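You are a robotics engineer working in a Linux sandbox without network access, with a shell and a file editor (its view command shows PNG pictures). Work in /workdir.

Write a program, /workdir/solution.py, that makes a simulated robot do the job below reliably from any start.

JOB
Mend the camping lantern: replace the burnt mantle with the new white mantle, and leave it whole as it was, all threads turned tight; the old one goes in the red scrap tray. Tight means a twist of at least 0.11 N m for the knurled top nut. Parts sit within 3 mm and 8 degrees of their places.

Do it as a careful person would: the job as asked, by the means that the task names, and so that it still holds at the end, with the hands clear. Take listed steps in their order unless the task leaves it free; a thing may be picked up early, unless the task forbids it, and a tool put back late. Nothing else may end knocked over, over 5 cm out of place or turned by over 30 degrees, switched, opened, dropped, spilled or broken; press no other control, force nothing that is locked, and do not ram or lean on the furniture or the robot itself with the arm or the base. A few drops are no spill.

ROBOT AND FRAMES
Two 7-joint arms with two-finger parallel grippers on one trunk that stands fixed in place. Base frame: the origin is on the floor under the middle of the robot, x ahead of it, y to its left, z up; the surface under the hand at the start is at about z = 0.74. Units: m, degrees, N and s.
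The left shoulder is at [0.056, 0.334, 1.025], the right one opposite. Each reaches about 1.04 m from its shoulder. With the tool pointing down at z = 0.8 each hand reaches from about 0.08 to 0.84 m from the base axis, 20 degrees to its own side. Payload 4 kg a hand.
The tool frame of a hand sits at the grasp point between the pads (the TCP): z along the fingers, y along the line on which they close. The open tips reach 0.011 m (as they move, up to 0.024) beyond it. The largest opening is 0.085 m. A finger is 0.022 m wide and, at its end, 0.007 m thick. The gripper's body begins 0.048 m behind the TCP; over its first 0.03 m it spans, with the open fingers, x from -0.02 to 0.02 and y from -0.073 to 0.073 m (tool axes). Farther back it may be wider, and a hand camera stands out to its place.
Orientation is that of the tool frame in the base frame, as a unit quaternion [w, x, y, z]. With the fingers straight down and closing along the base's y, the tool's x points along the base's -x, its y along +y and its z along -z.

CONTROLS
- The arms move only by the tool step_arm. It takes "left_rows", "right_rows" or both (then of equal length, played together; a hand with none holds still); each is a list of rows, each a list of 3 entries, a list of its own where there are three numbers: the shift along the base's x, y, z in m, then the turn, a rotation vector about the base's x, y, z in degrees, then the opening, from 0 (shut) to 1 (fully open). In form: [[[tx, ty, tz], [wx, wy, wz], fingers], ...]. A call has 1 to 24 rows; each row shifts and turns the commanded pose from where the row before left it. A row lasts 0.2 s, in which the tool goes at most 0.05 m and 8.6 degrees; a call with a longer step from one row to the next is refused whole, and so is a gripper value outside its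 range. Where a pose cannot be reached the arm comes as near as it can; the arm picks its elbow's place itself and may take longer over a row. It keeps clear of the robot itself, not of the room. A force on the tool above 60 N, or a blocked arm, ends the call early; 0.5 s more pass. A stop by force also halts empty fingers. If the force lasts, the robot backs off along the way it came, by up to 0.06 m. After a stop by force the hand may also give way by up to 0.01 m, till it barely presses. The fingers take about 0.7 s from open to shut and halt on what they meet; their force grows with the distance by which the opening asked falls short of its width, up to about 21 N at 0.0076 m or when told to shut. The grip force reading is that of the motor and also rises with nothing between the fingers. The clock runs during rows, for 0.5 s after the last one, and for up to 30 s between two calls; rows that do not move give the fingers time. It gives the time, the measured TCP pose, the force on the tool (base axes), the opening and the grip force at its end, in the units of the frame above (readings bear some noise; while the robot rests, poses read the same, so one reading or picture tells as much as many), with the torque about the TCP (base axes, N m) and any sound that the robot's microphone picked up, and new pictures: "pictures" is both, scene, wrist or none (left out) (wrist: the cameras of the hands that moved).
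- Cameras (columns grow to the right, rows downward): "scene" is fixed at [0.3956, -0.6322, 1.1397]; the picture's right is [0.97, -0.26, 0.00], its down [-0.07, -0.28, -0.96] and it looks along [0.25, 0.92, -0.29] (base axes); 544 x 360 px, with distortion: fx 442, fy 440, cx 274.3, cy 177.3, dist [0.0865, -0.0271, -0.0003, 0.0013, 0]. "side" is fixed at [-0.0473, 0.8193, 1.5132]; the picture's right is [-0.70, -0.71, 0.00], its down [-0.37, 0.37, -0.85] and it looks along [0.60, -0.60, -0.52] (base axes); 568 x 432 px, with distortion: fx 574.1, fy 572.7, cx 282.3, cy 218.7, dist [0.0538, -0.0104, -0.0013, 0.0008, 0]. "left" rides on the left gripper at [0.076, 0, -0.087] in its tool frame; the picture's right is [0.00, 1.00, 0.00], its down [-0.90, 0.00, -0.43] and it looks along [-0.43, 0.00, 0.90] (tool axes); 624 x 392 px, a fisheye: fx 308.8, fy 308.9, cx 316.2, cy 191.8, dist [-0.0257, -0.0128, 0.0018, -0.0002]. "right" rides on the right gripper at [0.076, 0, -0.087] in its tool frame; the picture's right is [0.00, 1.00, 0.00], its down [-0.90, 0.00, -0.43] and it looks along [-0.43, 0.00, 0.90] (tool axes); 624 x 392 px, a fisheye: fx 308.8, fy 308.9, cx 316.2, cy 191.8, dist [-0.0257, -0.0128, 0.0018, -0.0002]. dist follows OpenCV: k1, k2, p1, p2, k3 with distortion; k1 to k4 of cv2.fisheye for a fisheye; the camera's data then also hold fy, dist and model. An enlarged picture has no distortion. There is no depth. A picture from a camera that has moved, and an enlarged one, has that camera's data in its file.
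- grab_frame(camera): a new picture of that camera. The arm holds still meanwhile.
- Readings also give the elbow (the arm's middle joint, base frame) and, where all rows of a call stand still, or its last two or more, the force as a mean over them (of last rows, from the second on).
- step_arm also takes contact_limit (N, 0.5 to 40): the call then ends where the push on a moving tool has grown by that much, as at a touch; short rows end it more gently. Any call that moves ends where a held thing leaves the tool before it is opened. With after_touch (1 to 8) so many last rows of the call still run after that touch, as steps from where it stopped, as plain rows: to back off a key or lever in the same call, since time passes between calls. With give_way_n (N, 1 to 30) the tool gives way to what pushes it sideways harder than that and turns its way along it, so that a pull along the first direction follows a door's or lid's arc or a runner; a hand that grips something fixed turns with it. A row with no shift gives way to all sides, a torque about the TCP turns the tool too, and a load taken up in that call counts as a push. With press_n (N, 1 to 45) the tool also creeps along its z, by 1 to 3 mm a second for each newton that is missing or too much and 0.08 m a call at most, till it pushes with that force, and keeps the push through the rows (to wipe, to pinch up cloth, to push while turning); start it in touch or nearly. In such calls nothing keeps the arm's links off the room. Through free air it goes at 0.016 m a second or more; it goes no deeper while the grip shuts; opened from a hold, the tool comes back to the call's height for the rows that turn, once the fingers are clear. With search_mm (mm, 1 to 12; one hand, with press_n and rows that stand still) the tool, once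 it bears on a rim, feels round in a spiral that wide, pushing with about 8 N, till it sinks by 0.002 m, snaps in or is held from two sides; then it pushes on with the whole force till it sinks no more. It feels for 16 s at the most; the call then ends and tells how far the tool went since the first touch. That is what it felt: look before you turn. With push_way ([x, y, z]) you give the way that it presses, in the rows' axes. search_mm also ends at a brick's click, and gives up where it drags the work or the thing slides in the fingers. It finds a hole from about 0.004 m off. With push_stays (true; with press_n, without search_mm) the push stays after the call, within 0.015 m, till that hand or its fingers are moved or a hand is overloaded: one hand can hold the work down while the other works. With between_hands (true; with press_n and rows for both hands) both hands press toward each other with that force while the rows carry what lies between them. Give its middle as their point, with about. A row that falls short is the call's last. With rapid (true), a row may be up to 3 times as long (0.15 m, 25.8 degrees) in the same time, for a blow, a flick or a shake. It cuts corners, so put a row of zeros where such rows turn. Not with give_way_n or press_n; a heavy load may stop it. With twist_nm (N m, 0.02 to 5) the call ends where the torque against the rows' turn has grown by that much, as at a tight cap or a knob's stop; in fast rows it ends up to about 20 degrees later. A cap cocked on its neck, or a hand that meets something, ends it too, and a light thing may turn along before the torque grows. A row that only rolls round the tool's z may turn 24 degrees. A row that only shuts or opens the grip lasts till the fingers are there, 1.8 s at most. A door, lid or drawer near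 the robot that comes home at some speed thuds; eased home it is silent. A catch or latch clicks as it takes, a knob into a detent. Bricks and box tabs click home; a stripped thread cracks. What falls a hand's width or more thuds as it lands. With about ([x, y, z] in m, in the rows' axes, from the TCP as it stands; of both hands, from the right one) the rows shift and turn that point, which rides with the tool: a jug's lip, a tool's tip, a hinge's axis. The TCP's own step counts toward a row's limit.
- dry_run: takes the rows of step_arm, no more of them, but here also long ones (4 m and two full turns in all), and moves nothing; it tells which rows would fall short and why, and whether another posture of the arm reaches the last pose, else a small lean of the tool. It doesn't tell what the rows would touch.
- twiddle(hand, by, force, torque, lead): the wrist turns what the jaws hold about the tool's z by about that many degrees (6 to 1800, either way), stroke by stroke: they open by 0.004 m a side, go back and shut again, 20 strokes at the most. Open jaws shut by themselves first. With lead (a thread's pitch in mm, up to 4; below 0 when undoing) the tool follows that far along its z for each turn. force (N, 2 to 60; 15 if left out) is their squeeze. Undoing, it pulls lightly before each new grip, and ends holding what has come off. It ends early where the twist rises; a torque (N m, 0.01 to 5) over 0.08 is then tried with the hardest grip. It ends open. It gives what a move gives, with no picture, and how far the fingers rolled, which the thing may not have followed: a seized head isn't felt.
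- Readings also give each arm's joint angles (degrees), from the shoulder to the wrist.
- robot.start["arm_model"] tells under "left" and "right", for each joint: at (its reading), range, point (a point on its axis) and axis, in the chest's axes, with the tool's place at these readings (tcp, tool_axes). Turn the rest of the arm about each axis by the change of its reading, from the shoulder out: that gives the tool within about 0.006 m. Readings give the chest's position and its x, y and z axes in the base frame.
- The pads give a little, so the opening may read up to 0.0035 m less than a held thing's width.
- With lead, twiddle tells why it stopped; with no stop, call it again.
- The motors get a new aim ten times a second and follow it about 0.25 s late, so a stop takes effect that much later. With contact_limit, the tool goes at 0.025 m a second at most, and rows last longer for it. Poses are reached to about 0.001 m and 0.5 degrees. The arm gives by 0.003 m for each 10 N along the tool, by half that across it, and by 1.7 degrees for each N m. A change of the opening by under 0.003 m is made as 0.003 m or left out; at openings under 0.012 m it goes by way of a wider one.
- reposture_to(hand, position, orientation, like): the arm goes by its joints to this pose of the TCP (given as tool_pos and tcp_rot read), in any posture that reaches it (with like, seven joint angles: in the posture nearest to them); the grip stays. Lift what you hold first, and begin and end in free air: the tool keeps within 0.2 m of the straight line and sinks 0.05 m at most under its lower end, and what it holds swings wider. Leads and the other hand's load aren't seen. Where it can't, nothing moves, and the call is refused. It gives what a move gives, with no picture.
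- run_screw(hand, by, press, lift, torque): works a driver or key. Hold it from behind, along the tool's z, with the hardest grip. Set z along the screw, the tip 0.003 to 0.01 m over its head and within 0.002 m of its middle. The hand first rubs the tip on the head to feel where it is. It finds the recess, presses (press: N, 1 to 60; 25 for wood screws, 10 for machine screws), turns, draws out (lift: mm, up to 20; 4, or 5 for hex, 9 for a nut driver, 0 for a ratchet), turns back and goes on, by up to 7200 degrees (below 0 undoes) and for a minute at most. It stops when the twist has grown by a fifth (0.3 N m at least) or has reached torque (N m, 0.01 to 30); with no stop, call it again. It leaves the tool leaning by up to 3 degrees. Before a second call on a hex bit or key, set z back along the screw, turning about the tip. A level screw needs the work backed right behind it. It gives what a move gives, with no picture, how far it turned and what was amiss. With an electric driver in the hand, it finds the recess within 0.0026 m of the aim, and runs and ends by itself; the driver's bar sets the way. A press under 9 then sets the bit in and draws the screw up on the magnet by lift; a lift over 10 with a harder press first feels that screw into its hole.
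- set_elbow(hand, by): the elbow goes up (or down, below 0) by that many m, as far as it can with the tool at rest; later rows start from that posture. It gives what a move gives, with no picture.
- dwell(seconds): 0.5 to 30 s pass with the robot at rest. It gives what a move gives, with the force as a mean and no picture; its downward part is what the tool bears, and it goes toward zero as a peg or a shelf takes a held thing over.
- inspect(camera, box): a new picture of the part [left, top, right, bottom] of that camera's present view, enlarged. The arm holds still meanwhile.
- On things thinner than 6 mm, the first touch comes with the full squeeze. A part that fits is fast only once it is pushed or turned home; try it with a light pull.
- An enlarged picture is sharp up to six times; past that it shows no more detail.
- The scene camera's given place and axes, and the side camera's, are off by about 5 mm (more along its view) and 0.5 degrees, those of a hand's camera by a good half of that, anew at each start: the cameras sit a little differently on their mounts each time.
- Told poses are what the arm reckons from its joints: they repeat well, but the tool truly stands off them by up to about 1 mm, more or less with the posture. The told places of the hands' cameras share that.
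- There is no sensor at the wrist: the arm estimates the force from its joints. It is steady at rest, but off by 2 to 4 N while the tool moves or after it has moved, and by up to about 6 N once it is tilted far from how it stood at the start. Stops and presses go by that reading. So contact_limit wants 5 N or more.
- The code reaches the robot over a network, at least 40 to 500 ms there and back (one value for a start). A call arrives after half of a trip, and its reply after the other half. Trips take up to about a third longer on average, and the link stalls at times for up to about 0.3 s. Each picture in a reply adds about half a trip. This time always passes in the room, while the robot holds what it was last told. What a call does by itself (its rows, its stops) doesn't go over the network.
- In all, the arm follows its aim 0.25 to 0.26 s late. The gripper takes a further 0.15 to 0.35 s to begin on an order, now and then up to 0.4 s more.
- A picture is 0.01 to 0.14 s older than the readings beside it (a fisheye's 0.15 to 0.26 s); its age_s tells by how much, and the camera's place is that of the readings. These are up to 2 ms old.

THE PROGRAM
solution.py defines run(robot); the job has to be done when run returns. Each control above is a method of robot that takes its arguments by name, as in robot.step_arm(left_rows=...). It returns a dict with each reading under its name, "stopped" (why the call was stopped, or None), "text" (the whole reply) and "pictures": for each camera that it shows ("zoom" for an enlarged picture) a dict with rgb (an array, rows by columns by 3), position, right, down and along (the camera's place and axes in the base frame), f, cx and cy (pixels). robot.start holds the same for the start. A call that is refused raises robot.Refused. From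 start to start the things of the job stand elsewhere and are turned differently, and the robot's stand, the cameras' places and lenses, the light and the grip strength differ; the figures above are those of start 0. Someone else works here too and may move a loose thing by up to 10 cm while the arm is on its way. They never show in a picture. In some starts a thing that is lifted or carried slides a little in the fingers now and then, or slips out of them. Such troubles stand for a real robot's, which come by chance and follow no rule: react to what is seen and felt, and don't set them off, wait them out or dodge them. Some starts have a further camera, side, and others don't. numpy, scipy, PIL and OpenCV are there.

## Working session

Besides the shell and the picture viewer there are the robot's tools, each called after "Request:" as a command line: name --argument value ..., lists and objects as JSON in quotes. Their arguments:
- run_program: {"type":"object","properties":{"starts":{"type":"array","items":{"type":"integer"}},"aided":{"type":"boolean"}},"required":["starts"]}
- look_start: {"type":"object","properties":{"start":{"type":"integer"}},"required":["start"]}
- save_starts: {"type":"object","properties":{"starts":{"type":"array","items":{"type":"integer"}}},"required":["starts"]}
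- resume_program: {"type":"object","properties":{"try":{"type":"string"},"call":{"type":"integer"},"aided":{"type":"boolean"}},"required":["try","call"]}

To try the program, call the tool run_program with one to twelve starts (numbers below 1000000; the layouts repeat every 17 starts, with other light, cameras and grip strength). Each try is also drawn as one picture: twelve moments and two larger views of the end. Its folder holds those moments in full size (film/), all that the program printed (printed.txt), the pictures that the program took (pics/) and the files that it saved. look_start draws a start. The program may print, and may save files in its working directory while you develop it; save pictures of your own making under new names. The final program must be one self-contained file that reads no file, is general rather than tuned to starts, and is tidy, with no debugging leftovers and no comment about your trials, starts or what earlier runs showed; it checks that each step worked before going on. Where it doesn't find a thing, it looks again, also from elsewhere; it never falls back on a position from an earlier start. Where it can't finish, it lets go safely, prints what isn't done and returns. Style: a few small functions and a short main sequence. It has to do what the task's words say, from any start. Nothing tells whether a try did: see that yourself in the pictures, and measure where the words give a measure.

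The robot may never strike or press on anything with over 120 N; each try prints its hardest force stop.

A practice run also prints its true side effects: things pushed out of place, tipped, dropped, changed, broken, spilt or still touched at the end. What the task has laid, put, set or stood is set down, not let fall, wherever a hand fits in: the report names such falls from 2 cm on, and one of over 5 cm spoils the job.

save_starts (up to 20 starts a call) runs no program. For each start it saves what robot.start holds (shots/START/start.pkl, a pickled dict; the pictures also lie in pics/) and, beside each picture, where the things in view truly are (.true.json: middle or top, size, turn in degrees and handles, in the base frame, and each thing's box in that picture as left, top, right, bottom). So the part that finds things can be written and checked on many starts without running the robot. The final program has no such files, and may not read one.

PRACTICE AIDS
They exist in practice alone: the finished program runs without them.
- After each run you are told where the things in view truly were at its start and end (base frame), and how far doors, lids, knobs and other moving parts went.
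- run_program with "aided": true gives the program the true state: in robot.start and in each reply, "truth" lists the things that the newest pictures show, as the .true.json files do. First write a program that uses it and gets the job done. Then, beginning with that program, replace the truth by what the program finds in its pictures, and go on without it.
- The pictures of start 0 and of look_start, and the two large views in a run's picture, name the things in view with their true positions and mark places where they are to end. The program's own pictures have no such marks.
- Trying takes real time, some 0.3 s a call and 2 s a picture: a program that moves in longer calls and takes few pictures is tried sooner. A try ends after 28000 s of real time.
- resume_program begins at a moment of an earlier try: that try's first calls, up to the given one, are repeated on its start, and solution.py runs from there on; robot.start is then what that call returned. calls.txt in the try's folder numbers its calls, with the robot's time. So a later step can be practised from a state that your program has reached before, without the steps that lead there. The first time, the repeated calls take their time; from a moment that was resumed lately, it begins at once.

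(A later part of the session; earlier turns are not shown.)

```bash
cd /workdir && cut -c1-330 runs/011_start0/log.txt | sed -n '1,135p' | grep -v "spot hood span [24]"
```

```text
   1    4.0 search hood
   4    7.8   spot hood span 110 sc 0.66 [608.1 157.9 864. ] d [  8.1 107.9] err [ 4.1 -2.1] T(604 160 864 t0 y-125)
   6   10.3   spot hood span 8 sc 0.85 [608.7 158.4 864. ] d [0.6 0.5] err [ 4.7 -1.6] T(604 160 864 t0 y-125)
   6   10.3 search white mantle
   9   13.4   spot white mantle span 110 sc 0.57 [598.2 118.8 740. ] d [-10.5 -39.6] err [ 71.2 195.8] T(527 -77 740 t0 y105)
  11   15.5   spot white mantle span 8 sc 0.46 [599.2 121.2 740. ] d [1.  2.4] err [ 72.2 198.2] T(527 -77 740 t0 y105)
  11   15.5 search scrap tray
  34   28.2   spot scrap tray span 110 sc 0.00 [696.7 -73.6 740. ] d [  88. -102.] err [ 6.7 -3.6] T(690 -70 740 t0 y-90)
  36   30.1   spot scrap tray span 8 sc 0.00 [695.7 -72.6 740. ] d [-1.  1.] err [ 5.7 -2.6] T(690 -70 740 t0 y-90)
  37   31.5 learn_camera 
  54   56.3   mount [3.4 1.4 0.3] [-0.1  0.1  0. ] [604.9 160.4 864. ] T(604 160 864 t0 y-125)
  54   56.3 hold_tank 
  61   68.8   knob 144 true 145.0
  67   88.6 PRINT Trying again: the helping hand did not come to rest on the tank.
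  67   88.6 leave_tank 
  71   97.5 find_again lantern base
  71   97.5 search hood
  74  102.9   spot hood span 110 sc 0.78 [604.3 159.9 864. ] d [-0.5 -0.5] err [ 0.3 -0.1] T(604 160 864 t0 y-125)
  76  104.8   spot hood span 8 sc 0.80 [605.1 160.5 864. ] d [0.8 0.6] err [1.1 0.5] T(604 160 864 t0 y-125)
  76  104.8 hold_tank 
  83  117.0   knob 146 true 145.0
  88  130.8 PRINT Trying again: the helping hand did not come to rest on the tank.
  88  130.8 leave_tank 
  92  139.8 find_again lantern base
  92  139.8 search hood
  95  145.2   spot hood span 110 sc 0.79 [604.3 160.2 864. ] d [-0.8 -0.3] err [0.3 0.2] T(604 160 864 t0 y-125)
  97  147.2   spot hood span 8 sc 0.80 [604.8 160.3 864. ] d [0.5 0.1] err [0.8 0.3] T(604 160 864 t0 y-125)
  97  147.2 hold_tank 
 104  159.5   knob 144 true 145.0
 109  173.3   stop right [624.  107.7 794.7] [-1.1, -0.5, 0.5] stopped in row 7 (right hand): the force on the to 
 113  179.4   spot top nut span 7 sc 0.64 [604.7 160.1 889. ] d [-0.1 -0.2] err [0.7 0.1] T(604 160 889 t0 y-125)
 115  182.8   spot top nut span 7 sc 0.64 [604.5 160.3 889. ] d [-0.3  0.1] err [0.5 0.3] T(604 160 889 t0 y-125)
 115  182.8   nut [604.6 160.2 889. ] T(604 160 889 t0 y-125)
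 120  254.8 TWIDDLE {'hand': 'left', 'by': -900, 'lead': np.int64(-1), 'force': 30} [605.5 160.1 916.9] [1.7, -1.8, -1.8] ['fingers rolled: -801.0', 'strokes: 6'] T(605 160 891 t0 y-35) T(605 160 740 t0 y-125)
 123  261.6   spot top nut span 7 sc 0.65 [603.7 160.8 889. ] d [-0.9  0.6] err [-1.3  0.8] T(605 160 891 t0 y-35)
 125  265.0   spot top nut span 7 sc 0.60 [604.9 162.3 889. ] d [0.3 2.1] err [-0.1  2.3] T(605 160 891 t0 y-35)
 125  265.0   nut [604.9 160.6 891.3] T(605 160 891 t0 y-35)
 127  342.0 TWIDDLE {'hand': 'left', 'by': -900, 'lead': np.int64(-1), 'force': 30} [604.9 159.7 920.3] [3.2, 0.4, -2.3] ['fingers rolled: -900.0', 'strokes: 6'] T(605 160 894 t0 y150) T(605 160 740 t0 y-125)
 130  346.8   spot top nut span 7 sc 0.64 [603.6 161.2 891.3] d [-1.3  0.6] err [-1.4  1.2] T(605 160 894 t0 y150)
 132  350.2   spot top nut span 7 sc 0.62 [604.7 162.2 891.3] d [-0.3  1.6] err [-0.3  2.2] T(605 160 894 t0 y150)
 132  350.2   nut [604.7 161.  893. ] T(605 160 894 t0 y150)
 135  380.1 TWIDDLE {'hand': 'left', 'by': -900, 'lead': np.int64(-1), 'force': 30} [605.  159.8 925.5] [0.8, -0.4, -3.6] ['fingers rolled: -440.0', 'strokes: 3', 'stopped: it has come off its thread and is still held'] T(605 159 900 t0 y-128) T(605 160 740 t0 y-125)
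 136  381.6 leave_tank 
 137  383.1 PRINT Trying again: the right hand did not get there: out of reach.
 137  383.1 leave_tank 
 140  390.9 set_down 
 144  398.6   stop left [545.1 300.9 765.3] [2.1, -0.4, 0.0] stopped in row 11 (left hand): the force on the to 
 144  398.6 let_go 
 147  401.7   spot top nut span 10 sc 0.66 [545.  300.2 740. ] d [-0.1 -0.7] err [0.  1.2] T(545 299 740 t0 y-126)
 148  403.6 take top nut
 148  403.6   turn yaw 0
 153  411.0   spot top nut span 20 sc 0.70 [544.9 300.4 740. ] d [-0.1  0.1] err [-0.1  1.4] T(545 299 740 t0 y-126)
 156  414.5   spot top nut span 4 sc 0.52 [544.9 300.4 740. ] d [-0.  0.] err [-0.1  1.4] T(545 299 740 t0 y-126)
 158  416.6   note_hold [-0.   0.3  7.7] w 21.6
 158  416.6 set_down 
 160  420.9   stop left [544.9 300.  765.8] [1.7, -1.8, -0.4] stopped in row 11 (left hand): the force on the to 
 160  420.9 let_go 
 163  424.0   spot top nut span 10 sc 0.68 [544.9 300.4 740. ] d [-0.1  0.1] err [-0.1  0.4] T(545 300 740 t0 y-125)
 163  424.0 take hood
 163  424.0   turn yaw 0
 168  430.6   spot lantern base span 5 sc 0.87 [605.1 160.6 740. ] d [0.3 0.3] err [0.1 0.6] T(605 160 740 t0 y-125)
 173  436.8   note_hold [ 0.1  0.4 20.1] w 31.7
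 173  436.8 set_down 
 177  445.1   stop left [445.3 220.9 777.7] [1.7, 0.2, -0.8] stopped in row 10 (left hand): the force on the to 
 177  445.1 let_go 
 180  448.5   spot hood span 10 sc 0.90 [445.  219.9 740. ] d [-0.2 -1.4] err [-0.   0.9] T(445 219 740 t0 y-124)
 180  448.5 take heat shield
 180  448.5   turn yaw 0
 184  454.8   spot heat shield span 20 sc 0.72 [606.1 160.5 850. ] d [1.3 0.2] err [0.1 0.5] T(606 160 850 t0 y-125)
 185  454.8   spot lantern base span 5 sc 0.88 [605.3 161.3 740. ] d [0.2 0.7] err [0.3 1.3] T(605 160 740 t0 y-125)
 188  459.7   spot heat shield span 4 sc 0.63 [606.1 160.3 850. ] d [-0.  -0.2] err [0.1 0.3] T(606 160 850 t0 y-125)
 190  461.9   note_hold [-0.3  0.3 16.3] w 17.5
 190  461.9 set_down 
 194  470.6   stop left [424.2  59.6 774.3] [1.4, -1.8, -2.2] stopped in row 11 (left hand): the force on the to 
 194  470.6 let_go 
 197  473.5   spot heat shield span 10 sc 0.72 [424.6  59.6 740. ] d [ 0.1 -0.3] err [0.6 0.6] T(424 59 740 t0 y-125)
 197  473.5 take globe
 197  473.5   turn yaw 0
 201  480.2   spot globe span 20 sc 0.73 [605.2 160.6 800. ] d [0.4 0.3] err [0.2 0.6] T(605 160 800 t0 y-125)
 202  480.2   spot lantern base span 5 sc 0.89 [604.9 160.9 740. ] d [-0.4 -0.4] err [-0.1  0.9] T(605 160 740 t0 y-125)
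 205  486.3   spot globe span 4 sc 0.61 [605.3 161.1 800. ] d [0.1 0.5] err [0.3 1.1] T(605 160 800 t0 y-125)
 207  488.8   note_hold [-1.5  0.3 38.5] w 55.2
 207  488.8 set_down 
 209  493.6   stop left [513.2 -19.3 960.1] [2.8, -0.2, -2.7]  ['left hand out of reach, approached as far as the arm can: row 7 (row 7: joint 6, 7 at its end (1 is at the shoulder); short by 0.022 m and 0.0 degrees)']
 209  493.6 PRINT Trying again: the left hand did not get there: out of reach.
 209  493.6 leave_tank 
 209  493.6 set_down 
 210  494.5   stop left [511.4 -21.6 959.9] [2.5, 0.2, -2.5]  ['left hand out of reach, approached as far as the arm can: row 1 (row 1: joint 6, 7 at its end (1 is at the shoulder); short by 0.019 m and 0.0 degrees)']
 210  494.5 PRINT Trying again: the left hand did not get there: out of reach.
 210  494.5 leave_tank 
 210  494.5 set_down 
 212  499.3   stop left [503.4 -39.4 796.6] [1.4, 0.0, -0.9] stopped in row 11 (left hand): the force on the to 
 212  499.3 let_go 
 215  502.4   spot globe span 10 sc 0.74 [504.9 -39.1 740. ] d [0.1 0.2] err [-0.1  0.9] T(505 -40 740 t0 y-125)
 216  504.5 take globe
 216  504.5   turn yaw 0
 219  507.3   spot globe span 20 sc 0.74 [505.  -39.5 740. ] d [ 0.2 -0.4] err [0.  0.5] T(505 -40 740 t0 y-125)
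 222  511.2   spot globe span 4 sc 0.67 [504.9 -39.1 740. ] d [-0.1  0.4] err [-0.1  0.9] T(505 -40 740 t0 y-125)
 224  513.4   note_hold [ 0.5  0.1 38.1] w 55.2
 224  513.4 set_down 
 226  517.7   stop left [505.5 -39.8 796.4] [3.2, -2.2, -2.3] stopped in row 11 (left hand): the force on the to 
 226  517.7 let_go 
 229  520.9   spot globe span 10 sc 0.72 [504.2 -39.5 740. ] d [-0.8  0.4] err [0.2 0.5] T(504 -40 740 t0 y-129)
 229  520.9 scrap burnt mantle
 229  520.9 search scrap tray
 231  523.5   stop left [503.6 -39.9 848.2] [0.4, -0.3, -1.5]  ['left hand out of reach, approached as far as the arm can: row 1 (row 1: joint 7 at its end (1 is at the shoulder); short by 0.011 m and 0.0 degrees)']
 231  523.5 PRINT Trying again: the left hand did not get there: out of reach.
 231  523.5 leave_tank 
 232  524.9 scrap burnt mantle
 232  524.9 search scrap tray
 234  527.9   stop left [503.  -37.8 893.5] [1.4, -1.7, -1.4]  ['left hand out of reach, approached as far as the arm can: row 3 (row 3: joint 6, 7 at its end (1 is at the shoulder); short by 0.01 m and 0.0 degrees)']
 234  527.9 PRINT Trying again: the left hand did not get there: out of reach.
 234  527.9 leave_tank 
 235  529.1 scrap burnt mantle
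 235  529.1 search scrap tray
 237  531.7   stop left [501.7 -36.  931. ] [1.0, -0.3, -1.1]  ['left hand out of reach, approached as far as the arm can: row 3 (row 3: joint 6, 7 at its end (1 is at the shoulder); short by 0.008 m and 0.0 degrees)']
 237  531.7 PRINT Trying again: the left hand did not get there: out of reach.
```

```bash
cd /workdir && cut -c1-250 runs/011_start8/log.txt | awk '$2<520' | grep -E "TWID|PRINT|knob|mount|right|left|shield|burnt|white|note_hold|  nut" | grep -v "take\|scrap b" | head -60; echo; cut -c1-250 runs/011_start13/log.txt | awk '$2<510'| grep -E "TWID|PRINT|knob|mount|right|burnt|white|note_hold|  nut|turn"
```

```text
   7    6.8 search white mantle
  10    9.4   spot white mantle span 110 sc 0.81 [ 567.8 -219.5  740. ] d [ -36.1 -110.1] err [ 2.8 -1.5] T(565 -218 740 t0 y-66)
  12   11.3   spot white mantle span 8 sc 0.87 [ 567.2 -220.   740. ] d [-0.7 -0.5] err [ 2.2 -2. ] T(565 -218 740 t0 y-66)
  35   45.9   mount [ 1.9  2.3 -2.1] [ 0.1  0.1 -0. ] [ 605.5 -113.4  864. ] T(605 -112 864 t0 y-82)
  42   58.1   knob -174 true -172.0
  47   72.1   stop left [573.7 -67.6 795.9] [-0.2, 2.6, -0.3] stopped in row 7 (left hand): the force on the too 
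  53   81.3   nut [ 605.6 -113.3  888.7] T(605 -112 889 t0 y-82)
  55  157.9 TWIDDLE {'hand': 'right', 'by': -900, 'lead': np.int64(-1), 'force': 30} [ 604.9 -113.3  918.1] [-0.3, -2.0, -1.1] ['fingers rolled: -840.0', 'strokes: 6'] T(605 -112 891 t0 y42) T(605 -112 740 t0 y-82)
  61  169.1   nut [ 605.5 -113.3  891. ] T(605 -112 891 t0 y42)
  66  249.6 TWIDDLE {'hand': 'right', 'by': -900, 'lead': np.int64(-1), 'force': 30} [ 605.5 -112.8  920.1] [-0.7, -1.3, 0.0] ['fingers rolled: -840.0', 'strokes: 6'] T(605 -112 893 t0 y161) T(605 -112 740 t0 y-82)
  72  260.7   nut [ 605.5 -113.5  892.9] T(605 -112 893 t0 y161)
  74  303.1 TWIDDLE {'hand': 'right', 'by': -900, 'lead': np.int64(-1), 'force': 30} [ 606.1 -113.3  925.2] [-0.4, -0.4, -1.4] ['fingers rolled: -470.0', 'strokes: 4', 'stopped: it has come off its thread and is still held'] T(605 -112 900 t0 y-90) T
  76  306.0 PRINT Trying again: the left hand did not get there: out of reach.
  83  322.0   stop right [465.6 -53.4 765.5] [-0.9, 0.5, 2.7] stopped in row 11 (right hand): the force on the t 
  97  339.7   note_hold [-0.1  0.   8.1] w 22.1
  99  343.7   stop right [466.  -53.  766.1] [-1.9, -0.9, 0.2] stopped in row 10 (right hand): the force on the t 
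 112  359.6   note_hold [ 0.2  0.2 21.3] w 31.7
 116  368.2   stop right [565.8  45.9 779.2] [-0.4, -0.7, 0.1] stopped in row 12 (right hand): the force on the t 
 123  377.2   spot heat shield span 20 sc 0.69 [ 605.6 -113.8  850. ] d [ 0.2 -0.5] err [ 0.6 -1.8] T(605 -112 850 t0 y-82)
 127  381.9   spot heat shield span 4 sc 0.62 [ 605.8 -113.9  850. ] d [ 0.1 -0. ] err [ 0.8 -1.9] T(605 -112 850 t0 y-82)
 129  383.8   note_hold [ 0.6  0.2 16.4] w 17.5
 132  389.0   stop right [446.5  66.2 855.8] [0.5, -1.1, 0.4] stopped in row 3 (right hand): the held thing left ['heard: thud']
 132  389.0 PRINT Trying again: the heat shield slipped out of the fingers.
 133  390.6 find_again heat shield
 140  399.1   spot heat shield span 5 sc 0.16 None   T(445 66 740 t0 y-53)
 140  399.1 search heat shield
 143  403.2   spot heat shield span 110 sc 0.59 [445.3  65.3 740. ] d [-1.2 -0.8] err [ 0.3 -0.7] T(445 66 740 t0 y-53)
 145  405.1   spot heat shield span 8 sc 0.72 [445.6  64.8 740. ] d [ 0.3 -0.5] err [ 0.6 -1.2] T(445 66 740 t0 y-53)
 149  410.8   spot heat shield span 20 sc 0.66 [446.   64.9 740. ] d [0.4 0.1] err [ 1.  -1.1] T(445 66 740 t0 y-53)
 152  414.4   spot heat shield span 4 sc 0.77 [445.9  65.  740. ] d [-0.1  0. ] err [ 0.9 -1. ] T(445 66 740 t0 y-53)
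 154  416.5   note_hold [-0.3  0.1 16.4] w 17.5
 156  420.5   stop right [446.   66.7 774. ] [-0.9, -1.6, 2.1] stopped in row 10 (right hand): the force on the t 
 159  423.4   spot heat shield span 10 sc 0.69 [446.1  66.8 740. ] d [-0.2  0. ] err [ 1.1 -1.2] T(445 68 740 t0 y-54)
 169  438.3   note_hold [ 0.1  0.1 38.5] w 55.2
 173  447.5   stop right [ 406.4 -311.7  799.4] [-0.9, 0.1, 0.7] stopped in row 8 (right hand): the force on the to 
 185  463.0   spot burnt mantle span 20 sc 0.63 [ 605.6 -113.7  806. ] d [-0.8 -0.8] err [ 0.6 -1.7] T(605 -112 806 t0 y-82)
 189  468.7   spot burnt mantle span 4 sc 0.55 [ 604.8 -113.3  806. ] d [-0.8  0.4] err [-0.2 -1.3] T(605 -112 806 t0 y-82)
 197  477.1   note_hold [ 2.6  0.  31.5] w 24.5
 201  486.1   stop right [ 740.4 -223.9  793.3] [-1.1, -2.0, 0.7] stopped in row 11 (right hand): the force on the t 
 204  489.1   spot burnt mantle span 10 sc 0.82 None   T(742 -222 744 t0 y-76)
 204  489.1 PRINT Trying again: the burnt mantle is not where it was.
 205  491.0 find_again burnt mantle
 212  499.6   spot burnt mantle span 5 sc 0.17 None   T(742 -222 744 t0 y-76)
 212  499.6 search burnt mantle
 215  503.5   spot burnt mantle span 110 sc 0.90 [ 744.2 -223.9  740. ] d [ 2.1 -0.2] err [ 2.2 -1.9] T(742 -222 744 t0 y-76)
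 217  505.4   spot burnt mantle span 8 sc 0.91 [ 743.4 -223.2  740. ] d [-0.8  0.7] err [ 1.4 -1.2] T(742 -222 744 t0 y-76)
 226  515.9   spot burnt mantle span 20 sc 0.83 None   T(742 -222 744 t0 y-76)
 226  515.9 PRINT Trying again: the burnt mantle is not where it was.
 227  518.0 find_again burnt mantle

  31   34.0 search white mantle
  34   37.2   spot white mantle span 110 sc 0.84 [655.3 315.3 740. ] d [-81.6 104.2] err [-0.7 -1.7] T(656 317 740 t0 y-113)
  36   39.7   spot white mantle span 8 sc 0.81 [655.8 315.1 740. ] d [ 0.5 -0.2] err [-0.2 -1.9] T(656 317 740 t0 y-113)
  60   74.8   mount [ 0.6  0.1 -0.4] [ 0.1  0.3 -0.1] [735.6 212.3 864. ] T(736 213 864 t0 y-88)
  67   87.6   knob -180 true -178.0
  72  102.4   stop right [696.4 172.8 794.9] [-2.7, 0.2, -1.0] stopped in row 7 (right hand): the force on the to 
  78  111.9   nut [735.7 212.6 888.4] T(736 213 889 t0 y-88)
  82  186.5 TWIDDLE {'hand': 'left', 'by': -900, 'lead': np.int64(-1), 'force': 30} [736.7 212.8 918.2] [-0.1, -1.2, -0.9] ['fingers rolled: -771.0', 'strokes: 6'] T(736 213 891 t0 y-37) T(736 213 740 t0 y-88)
  87  196.8   nut [736.  212.6 891. ] T(736 213 891 t0 y-37)
  93  265.7 TWIDDLE {'hand': 'left', 'by': -900, 'lead': np.int64(-1), 'force': 30} [736.1 212.6 917.8] [1.1, -1.5, -1.3] ['fingers rolled: -780.0', 'strokes: 5'] T(736 213 893 t0 y24) T(736 213 740 t0 y-88)
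  98  276.0   nut [736.3 212.5 893.5] T(736 213 893 t0 y24)
 105  326.5 TWIDDLE {'hand': 'left', 'by': -900, 'lead': np.int64(-1), 'force': 30} [736.1 212.7 925.5] [2.6, 0.3, -1.5] ['fingers rolled: -600.0', 'strokes: 4', 'stopped: it has come off its thread and is still held'] T(737 213 899 t0 y-98) T(737 21
 107  329.5 PRINT Trying again: the right hand did not get there: out of reach.
 118  355.9   turn yaw 0
 129  377.9   note_hold [0.  0.  7.1] w 21.5
 134  385.4   turn [  0. 175.   0.]
 149  404.0   note_hold [ 1.7 -0.  21.7] w 32.0
 156  415.8   turn [  0. 175.   0.]
 166  430.1   note_hold [ 0.8  0.1 16.7] w 18.2
 173  442.3   turn [  0. 175.   0.]
 184  459.4   note_hold [ 4.  -0.1 39.1] w 55.4
 191  472.2 scrap burnt mantle
 197  481.2 take burnt mantle
 197  481.2   turn [  0. 165.   0.]
 200  486.7   spot burnt mantle span 20 sc 0.68 [735.5 212.8 806. ] d [-0.1  0.4] err [-1.5 -0.2] T(737 213 806 t0 y-88)
 204  492.8   spot burnt mantle span 4 sc 0.58 [735.1 213.4 806. ] d [-0.4  0.6] err [-1.9  0.4] T(737 213 806 t0 y-88)
 206  495.1   note_hold [ 8.9 -0.1 32.2] w 24.8
 213  507.7   spot burnt mantle span 10 sc 0.81 None   T(691 -70 744 t0 y-88)
 213  507.7 PRINT Trying again: the burnt mantle is not where it was.
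 214  509.9 find_again burnt mantle
```

```bash
cd /workdir && cat mk.sh && wc -l src/*.py && cat src/a_head.py src/b_see.py
```

```text
#!/bin/sh
cd /workdir
cat src/a_head.py src/b_see.py src/c_arm.py src/d_job.py > core.py
if [ "$1" = final ]; then cp core.py solution.py; else cat core.py src/z_dev.py > solution.py; fi
python -c "import ast;ast.parse(open('solution.py').read())"
   68 src/a_head.py
  212 src/b_see.py
  166 src/c_arm.py
  337 src/d_job.py
   74 src/z_dev.py
  857 total
"""Mend the camping lantern.

One hand takes the lantern apart, swaps the mantle and builds it up again; the
other holds the tank down while the top nut is turned. All the parts are round,
so the working hand's camera finds them by their rims.
"""
from itertools import pairwise, product

import cv2
import numpy as np
from scipy.optimize import least_squares
from scipy.spatial.transform import Rotation as Rot

MM = 0.001
UP = np.array([0.0, 0.0, 1.0])
TABLE = 0.74
ROD_TOP = TABLE + 155 * MM
NUT_DOWN = TABLE + 149 * MM  # the nut's foot when it is screwed home
LOOKOUT = TABLE + 0.31  # above all that stands on the table
PINCH = 18 * MM * UP  # where the pads' ends pinch, in the tool frame
FULL_GAP = 85 * MM
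TOUCH_FORCE = 6
TIGHT = 0.14  # N m
TRIES = 10


class Failure(Exception):
    """The job cannot go on."""


class Mishap(Failure):
    """A step did not work and may be tried again; missing has to be found first."""

    def __init__(self, text, missing=None):
        super().__init__(text)
        self.missing = missing


def unit(vectors):
    return vectors / np.linalg.norm(vectors, axis=-1, keepdims=True)


def apart(a, b):
    """The distance between points, seen from above."""
    return np.linalg.norm((a - b)[..., :2], axis=-1)


def bearing(vector):
    return np.arctan2(vector[1], vector[0])


def heading(angle):
    return np.stack([np.cos(angle), np.sin(angle), np.zeros_like(angle)], axis=-1)


def wrap(angle):
    return (angle + np.pi) % (2 * np.pi) - np.pi


def at_height(point, z):
    return np.array([point[0], point[1], z])


def pointing_down(yaw=0, lean=0, roll=0):
    """The hand with its fingers down, then leant so that they point along yaw (degrees)."""
    return Rot.from_euler("ZYZ", [yaw, 180 - lean, roll], degrees=True)


# Seeing

class View:
    """An enlarged picture from a hand's camera, with the place it was taken from."""

    def __init__(self, picture, tool_pos, tool_rot, gap, mount):
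        self.image = cv2.GaussianBlur(picture["rgb"].astype(np.float32), (0, 0), 1.0)
        self.focal, self.centre = picture["f"], np.array([picture["cx"], picture["cy"]])
        self.tool_pos, self.tool_axes, self.gap = tool_pos, tool_rot.as_matrix(), gap
        self.place(mount)

    def place(self, mount):
        """mount is the camera's position and rotation vector in the tool frame."""
        self.eye = self.tool_pos + self.tool_axes @ mount[:3]
        self.axes = self.tool_axes @ Rot.from_rotvec(mount[3:]).as_matrix()

    def local(self, points):
        return (points - self.eye) @ self.axes

    def project(self, points):
        local = self.local(points)
        return self.focal * local[..., :2] / np.maximum(local[..., 2:], MM) + self.centre

    def sample(self, pixels):
        return cv2.remap(self.image, pixels.astype(np.float32), None, cv2.INTER_LINEAR,
                         borderMode=cv2.BORDER_REPLICATE)

    def sees(self, points):
        """Which points lie in the picture and are not behind a finger."""
        pixels = self.project(points)
        seen = ((pixels > 2) & (pixels < np.array(self.image.shape[1::-1]) - 3)).all(axis=-1)
        eye, points = (self.eye - self.tool_pos) @ self.tool_axes, (points - self.tool_pos) @ self.tool_axes
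        tips = np.interp(self.gap, [0.03, 0.056, FULL_GAP], [0.025, 0.021, 0.013])
        for face in (12 * MM, 0, -12 * MM):
            share = (face - eye[0]) / np.minimum(points[..., :1] - eye[0], -1e-6)
            _, y, z = np.moveaxis(eye + share * (points - eye), -1, 0)
            seen &= (share[..., 0] > 1) | (z > tips) | (abs(y) < self.gap / 2 - 0.5 * MM)
        return seen

    def from_above(self, middle, reach, step):
        """The picture redrawn on the level plane through middle, and where it is seen."""
        ticks = np.arange(-round(reach / step), round(reach / step) + 1) * step
        points = middle + np.stack(np.meshgrid(ticks, ticks, [0], indexing="ij"), axis=-1)[:, :, 0]
        return points, self.sample(self.project(points)), self.sees(points)


def scan(view, part, guess, span):
    """The foot within span of guess at which edges run best along the rims, and how well."""
    step = max(0.3 * MM, np.linalg.norm(guess - view.eye) / view.focal)
    toward, cells, score = heading(bearing(view.eye - guess)), round(span / step), 0
    for radius, height, arc in part.rims:
        margin = round(radius / step) + 4
        _, image, seen = view.from_above(guess + height * UP, (cells + margin) * step, step)
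        slope = np.gradient(image, axis=0) + 1j * np.gradient(image, axis=1)
        run = (slope ** 2).sum(axis=-1)
        run *= seen / (abs(run) + 4)
        ticks = np.arange(-margin, margin + 1)
        spoke = ticks[:, None] + 1j * ticks
        ring = np.exp(-0.5 * (abs(spoke) - radius / step) ** 2)
        ring *= abs(np.angle(spoke / complex(*toward[:2]))) <= arc
        wanted = ring * np.exp(2j * np.angle(spoke)) / ring.sum()
        match = cv2.filter2D(run.real, -1, wanted.real) + cv2.filter2D(run.imag, -1, wanted.imag)
        shown = cv2.filter2D(seen.astype(float), -1, abs(wanted))
        score = score + (match / np.maximum(shown, 0.5))[margin:-margin, margin:-margin]
    best = np.unravel_index(score.argmax(), score.shape)
    return guess + np.append(np.subtract(best, cells) * step, 0), score.max() / len(part.rims)


def outline(view, part, foot):
    """Points on the rims as the camera sees them, and the way the rims run there."""
    angles = bearing(view.eye - foot) + part.rims[:, 2:] * np.linspace(-1, 1, 90)
    points = foot + part.rims[:, :1, None] * heading(angles) + part.rims[:, 1:2, None] * UP
    return points.reshape(-1, 3), heading(angles + np.pi / 2).reshape(-1, 3)


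def edges(view, points, along, reach):
    """For each point the nearby edge in the picture: its pixel, its normal and a weight."""
    pixels = view.project(points)
    along = unit(view.project(points + 0.1 * MM * along) - pixels)
    across = along[:, ::-1] * [1, -1]
    scale = view.focal / np.linalg.norm(points.mean(axis=0) - view.eye)
    cells = max(3, round(reach * scale))
    steps = np.arange(-cells - 2, cells + 3)
    lines = pixels[:, None] + steps[:, None] * across[:, None]
    profile = np.mean([view.sample(lines + k * along[:, None]) for k in (-2, 0, 2)], axis=0)
    slope = np.linalg.norm(profile[:, 2:] - profile[:, :-2], axis=-1)
    peaks = (slope[:, 1:-1] >= slope[:, 2:]) & (slope[:, 1:-1] >= slope[:, :-2])
    best = (peaks * np.sqrt(slope[:, 1:-1]) * np.exp(-0.5 * (steps[2:-2] / cells) ** 2)).argmax(axis=1)
    rows = np.arange(len(best))
    before, top, after = (slope[rows, best + k] for k in range(3))
    offset = steps[best + 2] + np.clip((before - after) / np.minimum(before - 2 * top + after, -1e-6), -1, 1) / 2
    weight = view.sees(points) * peaks[rows, best] * top / (top + 3) / scale
    return pixels + offset[:, None] * across, across, weight


def fit(view, part, foot, axes=2):
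    """Slide the foot along the first axes of the base frame till the rims lie on the edges."""
    ways = np.eye(3)[:axes] * MM
    for reach in (1.2 * MM, 0.8 * MM, 0.6 * MM):
        points, along = outline(view, part, foot)
        pixels, across, weight = edges(view, points, along, reach)

        def misses(shift):
            return ((view.project(points + shift @ ways) - pixels) * across).sum(axis=1) * weight / reach

        foot = foot + least_squares(misses, np.zeros(axes), loss="cauchy", f_scale=0.25).x @ ways
    return foot


def wall_colour(view, part, foot):
    """The colour of the wall that faces the camera, over that of the table."""
    angles = bearing(view.eye - foot) + np.linspace(-0.7, 0.7, 9)
    wall = foot + part.radius * heading(angles) + np.linspace(0.3, 0.7, 5)[:, None, None] * part.height * UP
    colour = np.median(view.sample(view.project(wall)), axis=(0, 1))
    return colour / np.percentile(view.image[::8, ::8], 65, axis=(0, 1))


def knob_bearing(views, foot):
    """The bearing of the black valve knob: the darkest place round the tank's shoulder."""
    angles = np.radians(np.arange(0, 360, 2))
    points = foot + 44 * MM * heading(angles) + 54 * MM * UP
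    light = []
    for view in views:
        seen = view.sees(points) & (np.cos(angles - bearing(view.eye - foot)) > 0.3)
        light.append(np.where(seen, view.sample(view.project(points)[None])[0, :, 0], 255))
    dark = np.min(light, axis=0)
    return angles[sum(np.roll(dark, k) for k in range(-6, 7)).argmin()]


def calibrate(views, foot, mount):
    """The camera's mount and the hood's foot that best explain several views of the hood."""
    told = np.append(mount, foot[:2])
    doubt = np.array([3 * MM] * 3 + [0.004] * 3 + [1, 1])
    guess = told
    for span in (20 * MM, 4 * MM):
        foot = at_height(guess[6:], foot[2])
        found = [(view, HOOD.spot(view, foot, span)) for view in views]
        found = [(view, view.local(fit(view, HOOD, place, axes=3))) for view, place in found if place is not None]
        if len(found) < len(views) - 1:
            raise Mishap("the hood is not seen from all sides", BASE)

        def misses(values):
            for view in views:
                view.place(values[:6])
            errors = [view.local(at_height(values[6:], foot[2])) - local for view, local in found]
            return np.append(np.ravel(errors) / (0.3 * MM), (values - told) / doubt)

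        guess = least_squares(misses, guess, loss="soft_l1", x_scale=MM).x
        if np.percentile(abs(misses(guess)), 80) > 5:
            raise Mishap("the views of the hood disagree", BASE)
    return guess[:6], at_height(guess[6:], foot[2])


# The things of the job

class Part:
    """A round thing that stands upright; its sizes are given in mm.

    seat is the height of its foot in the lantern; grip and width tell how high
    above its foot it is pinched and how wide it is there. A rim is (radius,
    height, degrees seen to either side of the camera's bearing). tint tells from
    its wall's colour whether it may be this part.
    """

    def __init__(self, name, radius, height, seat, grip, width, rims, tint=None):
        self.name, self.tint, self.foot = name, tint, None
        self.radius, self.height, self.seat = radius * MM, height * MM, TABLE + seat * MM
        self.grip, self.width = grip * MM, width * MM
        self.rims = np.array(rims) * [MM, MM, np.pi / 180]

    def spot(self, view, guess, span, least=0.45):
        """Where the view shows the foot within span of guess, or None."""
        foot, score = scan(view, self, guess, span)
        if score < least or (self.tint and not self.tint(wall_colour(view, self, foot))):
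            return None
        return fit(view, self, foot)


class Tray:
    """The scrap tray: a crimson oblong, where the lantern is orange."""

    name, radius, height, floor, foot = "scrap tray", 75 * MM, 24 * MM, TABLE + 4 * MM, None

    def spot(self, view, guess, span):
        points, image, seen = view.from_above(guess + self.height / 2 * UP, span + 0.09, MM)
        red, green, blue = np.moveaxis(image, -1, 0)
        mask = seen & (red > 40) & (green < 0.5 * red) & (green - blue < 0.06 * red)
        for blob in cv2.findContours(mask.astype(np.uint8), cv2.RETR_EXTERNAL, cv2.CHAIN_APPROX_SIMPLE)[0]:
            (column, row), sides, _ = cv2.minAreaRect(blob)
            short, long = sorted(sides)
            if 86 < short < 112 and 115 < long < 142 and cv2.contourArea(blob) > 0.86 * short * long:
                return at_height(points[round(row), round(column)], TABLE)
        return None


MANTLE_RIMS = [(12.3, 36, 180), (6.65, 35.9, 180)]
NUT = Part("top nut", 11, 16, 155, 7.7, 21.6, [(9, 14.4, 180), (11.2, 10.6, 180)], lambda rgb: rgb[0] > 1.8 * rgb[2])
HOOD = Part("hood", 42, 25, 124, 20.5, 30.5, [(41.9, 2, 180), (16, 24, 180)])
SHIELD = Part("heat shield", 28.5, 21, 110, 16.5, 17.2, [(28.3, 8.5, 180), (8.7, 20.8, 180)])
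GLOBE = Part("globe", 28, 56, 60, 38, 55.2, [(27.7, 55, 180), (24.7, 55, 180)])
BURNT = Part("burnt mantle", 12.5, 36, 66, 30, 23.7, MANTLE_RIMS, lambda rgb: rgb.mean() < 0.45)
WHITE = Part("white mantle", 12.5, 36, 66, 30, 23.7, MANTLE_RIMS, lambda rgb: rgb.mean() > 0.45)
BASE = Part("lantern base", 52, 66, 0, 0, 0, [(31.9, 65.6, 50), (46, 34, 70), (52.7, 6, 50)])
RING = Part("globe's ring", 52, 66, 0, 0, 0, [(31.9, 65.6, 180), (28.8, 65, 180)])
TRAY = Tray()
PARTS = [BURNT, WHITE, GLOBE, SHIELD, HOOD, NUT]


def in_lantern(part):
    return part.foot is not None and apart(part.foot, BASE.foot) < 15 * MM
```

```bash
cd /workdir && cat src/c_arm.py
```

```text
# Moving

class Arm:
    """One arm. Its places are those of the pinch point between the pads' ends."""

    def __init__(self, robot, name):
        self.robot, self.name, self.side = robot, name, 1 if name == "left" else -1
        self.holds = None
        self.note(robot.start)
        self.gap = self.width
        model = robot.start["arm_model"][name]
        _, shoulder, _, elbow, _, wrist, _ = np.array(model["point"])
        self.shoulder = shoulder + robot.start["chest position"]
        self.reach = np.linalg.norm(elbow - shoulder) + np.linalg.norm(wrist - elbow) - 12 * MM
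        self.hand_length = np.linalg.norm(model["tcp"] - wrist)
        self.lens = robot.start["pictures"][name]
        axes = Rot.from_matrix(np.transpose([self.lens[key] for key in ("right", "down", "along")]))
        self.mount = np.append(self.rot.inv().apply(self.lens["position"] - self.tcp),
                               (self.rot.inv() * axes).as_rotvec())

    def note(self, reply):
        self.tcp = np.array(reply[self.name + "_tool_pos"])
        self.rot = Rot.from_quat(reply[self.name + "_tcp_rot"], scalar_first=True)
        self.pos = self.tcp + self.rot.apply(PINCH)
        self.width = reply[self.name + "_grip_width"]
        self.last_joint = np.radians(reply[self.name + "_joint angles"][6])

    def play(self, rows, **options):
        """Run rows; returns why they were stopped, or None."""
        for start in range(0, len(rows), 24):
            reply = self.robot.step_arm(**{self.name + "_rows": rows[start:start + 24]}, pictures="none", **options)
            self.note(reply)
            if self.holds and "left the tool" in (reply["stopped"] or ""):
                part, self.holds = self.holds, None
                part.foot = at_height(self.pos, TABLE)
                raise Mishap(f"the {part.name} slipped out of the fingers", part)
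            if reply["stopped"]:
                return reply["stopped"]
        return None

    def still(self, count):
        return [[[0, 0, 0], [0, 0, 0], min(1, self.gap / FULL_GAP)]] * count

    def rows_to(self, pos, rot, step):
        """Rows to a pose; the hand rolls the way round that its last joint has room for."""
        change = self.rot.inv() * rot
        roll = wrap(2 * np.arctan2(*change.as_quat()[2:]))
        swing = (change * Rot.from_rotvec(-roll * UP)).as_rotvec()
        if abs(self.last_joint + self.side * roll) > np.radians(190) and abs(roll) > 0.1:
            roll -= np.copysign(2 * np.pi, roll)
        shift = pos - rot.apply(PINCH) - self.tcp
        count = int(max(np.linalg.norm(shift) / step, np.hypot(np.linalg.norm(swing), roll) / np.radians(8))) + 1
        turns = [self.rot * Rot.from_rotvec(share * swing) * Rot.from_rotvec(share * roll * UP)
                 for share in np.linspace(0, 1, count + 1)]
        return [[list(shift / count), list((after * before.inv()).as_rotvec(degrees=True)), self.still(1)[0][2]]
                for before, after in pairwise(turns)]

    def move(self, pos, rot=None, step=0.035):
        rot = self.rot if rot is None else rot
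        stopped = self.play(self.rows_to(pos, rot, step) + self.still(1))
        if stopped or np.linalg.norm(self.pos - pos) > 8 * MM:
            raise Mishap(f"the {self.name} hand did not get there: {stopped or 'out of reach'}")

    def settle(self, pos, rot):
        """Move, and correct till the hand is very near to the place."""
        for _ in range(6):
            self.move(pos, rot)
            if apart(self.pos, pos) < 0.35 * MM:
                return

    def feel(self, pos, rot, step=2 * MM):
        """Move slowly to a place; tells whether the hand met something on the way."""
        return bool(self.play(self.rows_to(pos, rot, step), contact_limit=TOUCH_FORCE))

    def travel(self, pos, rot):
        """Go up over the lantern, across, and down."""
        height = travel_height(self.holds)
        if apart(self.pos, pos) > 0.02 or (rot * self.rot.inv()).magnitude() > 0.1:
            if self.pos[2] < height - 3 * MM:
                self.move(at_height(self.pos, height), step=0.02)
            if pos[2] < height - 3 * MM:
                self.move(at_height(pos, height), rot)
        self.move(pos, rot)

    def set_gap(self, gap):
        self.gap = gap
        self.play(self.still(3))

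    def rest(self):
        if self.pos[2] < travel_height(None):
            self.move(at_height(self.pos, travel_height(None)), step=0.02)
        self.move(np.array([0.33, 0.36 * self.side, LOOKOUT + 0.03]), pointing_down())

    def overreach(self, pos, rot):
        wrist = pos - rot.apply(PINCH + self.hand_length * UP)
        return np.linalg.norm(wrist - self.shoulder) - self.reach

    def nearest(self, pos, rot):
        """The place at that height nearest to pos that the hand reaches."""
        while self.overreach(pos, rot) > 0:
            pos = pos + 5 * MM * unit(at_height(self.shoulder - pos, 0))
        return pos

    def look(self, point, radius):
        """An enlarged view of the ball round a point."""
        axes = self.rot * Rot.from_rotvec(self.mount[3:])
        ray = axes.inv().apply(point - self.tcp - self.rot.apply(self.mount[:3]))
        off_axis = np.arctan2(np.hypot(*ray[:2]), ray[2])
        middle = self.lens["f"] * off_axis * unit(ray[:2]) + [self.lens["cx"], self.lens["cy"]]
        half = min(self.lens["f"] * radius / np.linalg.norm(ray), 140)
        middle = np.clip(middle, half, np.array(self.lens["rgb"].shape[1::-1]) - half)
        box = [int(edge) for edge in (*(middle - half), *(middle + half))]
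        picture = self.robot.inspect(camera=self.name, box=box)["pictures"]["zoom"]
        return View(picture, self.tcp, self.rot, self.width, self.mount)


def travel_height(part):
    """How high the hand has to be to pass over the lantern, empty or with a part."""
    return ROD_TOP + 10 * MM + max(part.grip if part else 0, 16 * MM)


def pinch_on(part, foot, rot):
    """Where to pinch a part that stands at foot; higher by the dip of a leaning pad's corner."""
    return foot + (part.grip + 11 * MM * abs(rot.as_matrix()[2, 0])) * UP


def clearance(part, foot, rot):
    """How far the hand that takes a part keeps from the other things."""
    reach = part.width / 2 / MM
    balls = np.array([[80, 0, -102, 24], [62, 28, -152, 24], [62, -28, -152, 24], [-50, 0, -100, 26], [0, 0, -105, 45],
                      [0, 32 + reach, -55, 22], [0, -32 - reach, -55, 22], [0, 14 + reach, 10, 12],
                      [0, -14 - reach, 10, 12]]) * MM
    middles = pinch_on(part, foot, rot) + rot.apply(balls[:, :3] - PINCH)
    posts = [(thing.foot, thing.radius, thing.foot[2] + thing.height)
             for thing in (*PARTS, BASE, TRAY) if thing is not part and thing.foot is not None]
    posts.append((BASE.foot, 3 * MM, ROD_TOP))
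    return min((np.maximum(apart(middles, place) - radius, middles[:, 2] - top) - balls[:, 3]).min()
               for place, radius, top in posts if apart(place, foot) > 15 * MM)


def choose_turn(arm, part, *goals):
    """The least leaning and turned hand that takes the part and its goals without touching anything."""
    def cost(turn):
        yaw, lean = turn
        rot = pointing_down(arm.side * yaw, lean)
        feet = (part.foot, *goals)
        beyond = max(arm.overreach(at_height(foot, travel_height(part) + 6 * MM), rot) for foot in feet)
        squeeze = 15 * MM - min(clearance(part, foot, rot) for foot in feet)
        return abs(lean) + yaw / 8 + 4000 * max(beyond, 0) + 2000 * max(squeeze, 0)

    turns = [*product(range(0, 91, 15), range(0, 36, 5)), *product(range(105, 211, 15), range(0, -26, -5))]
    yaw, lean = min(turns, key=cost)
    return pointing_down(arm.side * yaw, lean)


def free_spot(arm, part):
    """A place on the robot's side of the lantern with room round it for the hand."""
    spots = np.array([BASE.foot + [dx, dy, 0] for dx, dy in product(np.arange(-0.34, -0.02, 0.02),
                                                                    np.arange(-0.34, 0.35, 0.02))])
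    room = [(BASE, 0.15), (TRAY, 0.17), (WHITE, 0.18)] + [(other, 0.12) for other in PARTS]
    lack = sum(np.maximum(need - apart(spots, thing.foot), 0)
               for thing, need in room if thing is not part and thing.foot is not None)
    lack += np.maximum(apart(spots, arm.shoulder) - 0.64, 0) + np.maximum(0.4 - spots[:, 0], 0)
    return spots[(apart(spots, BASE.foot) + 20 * lack).argmin()]
```

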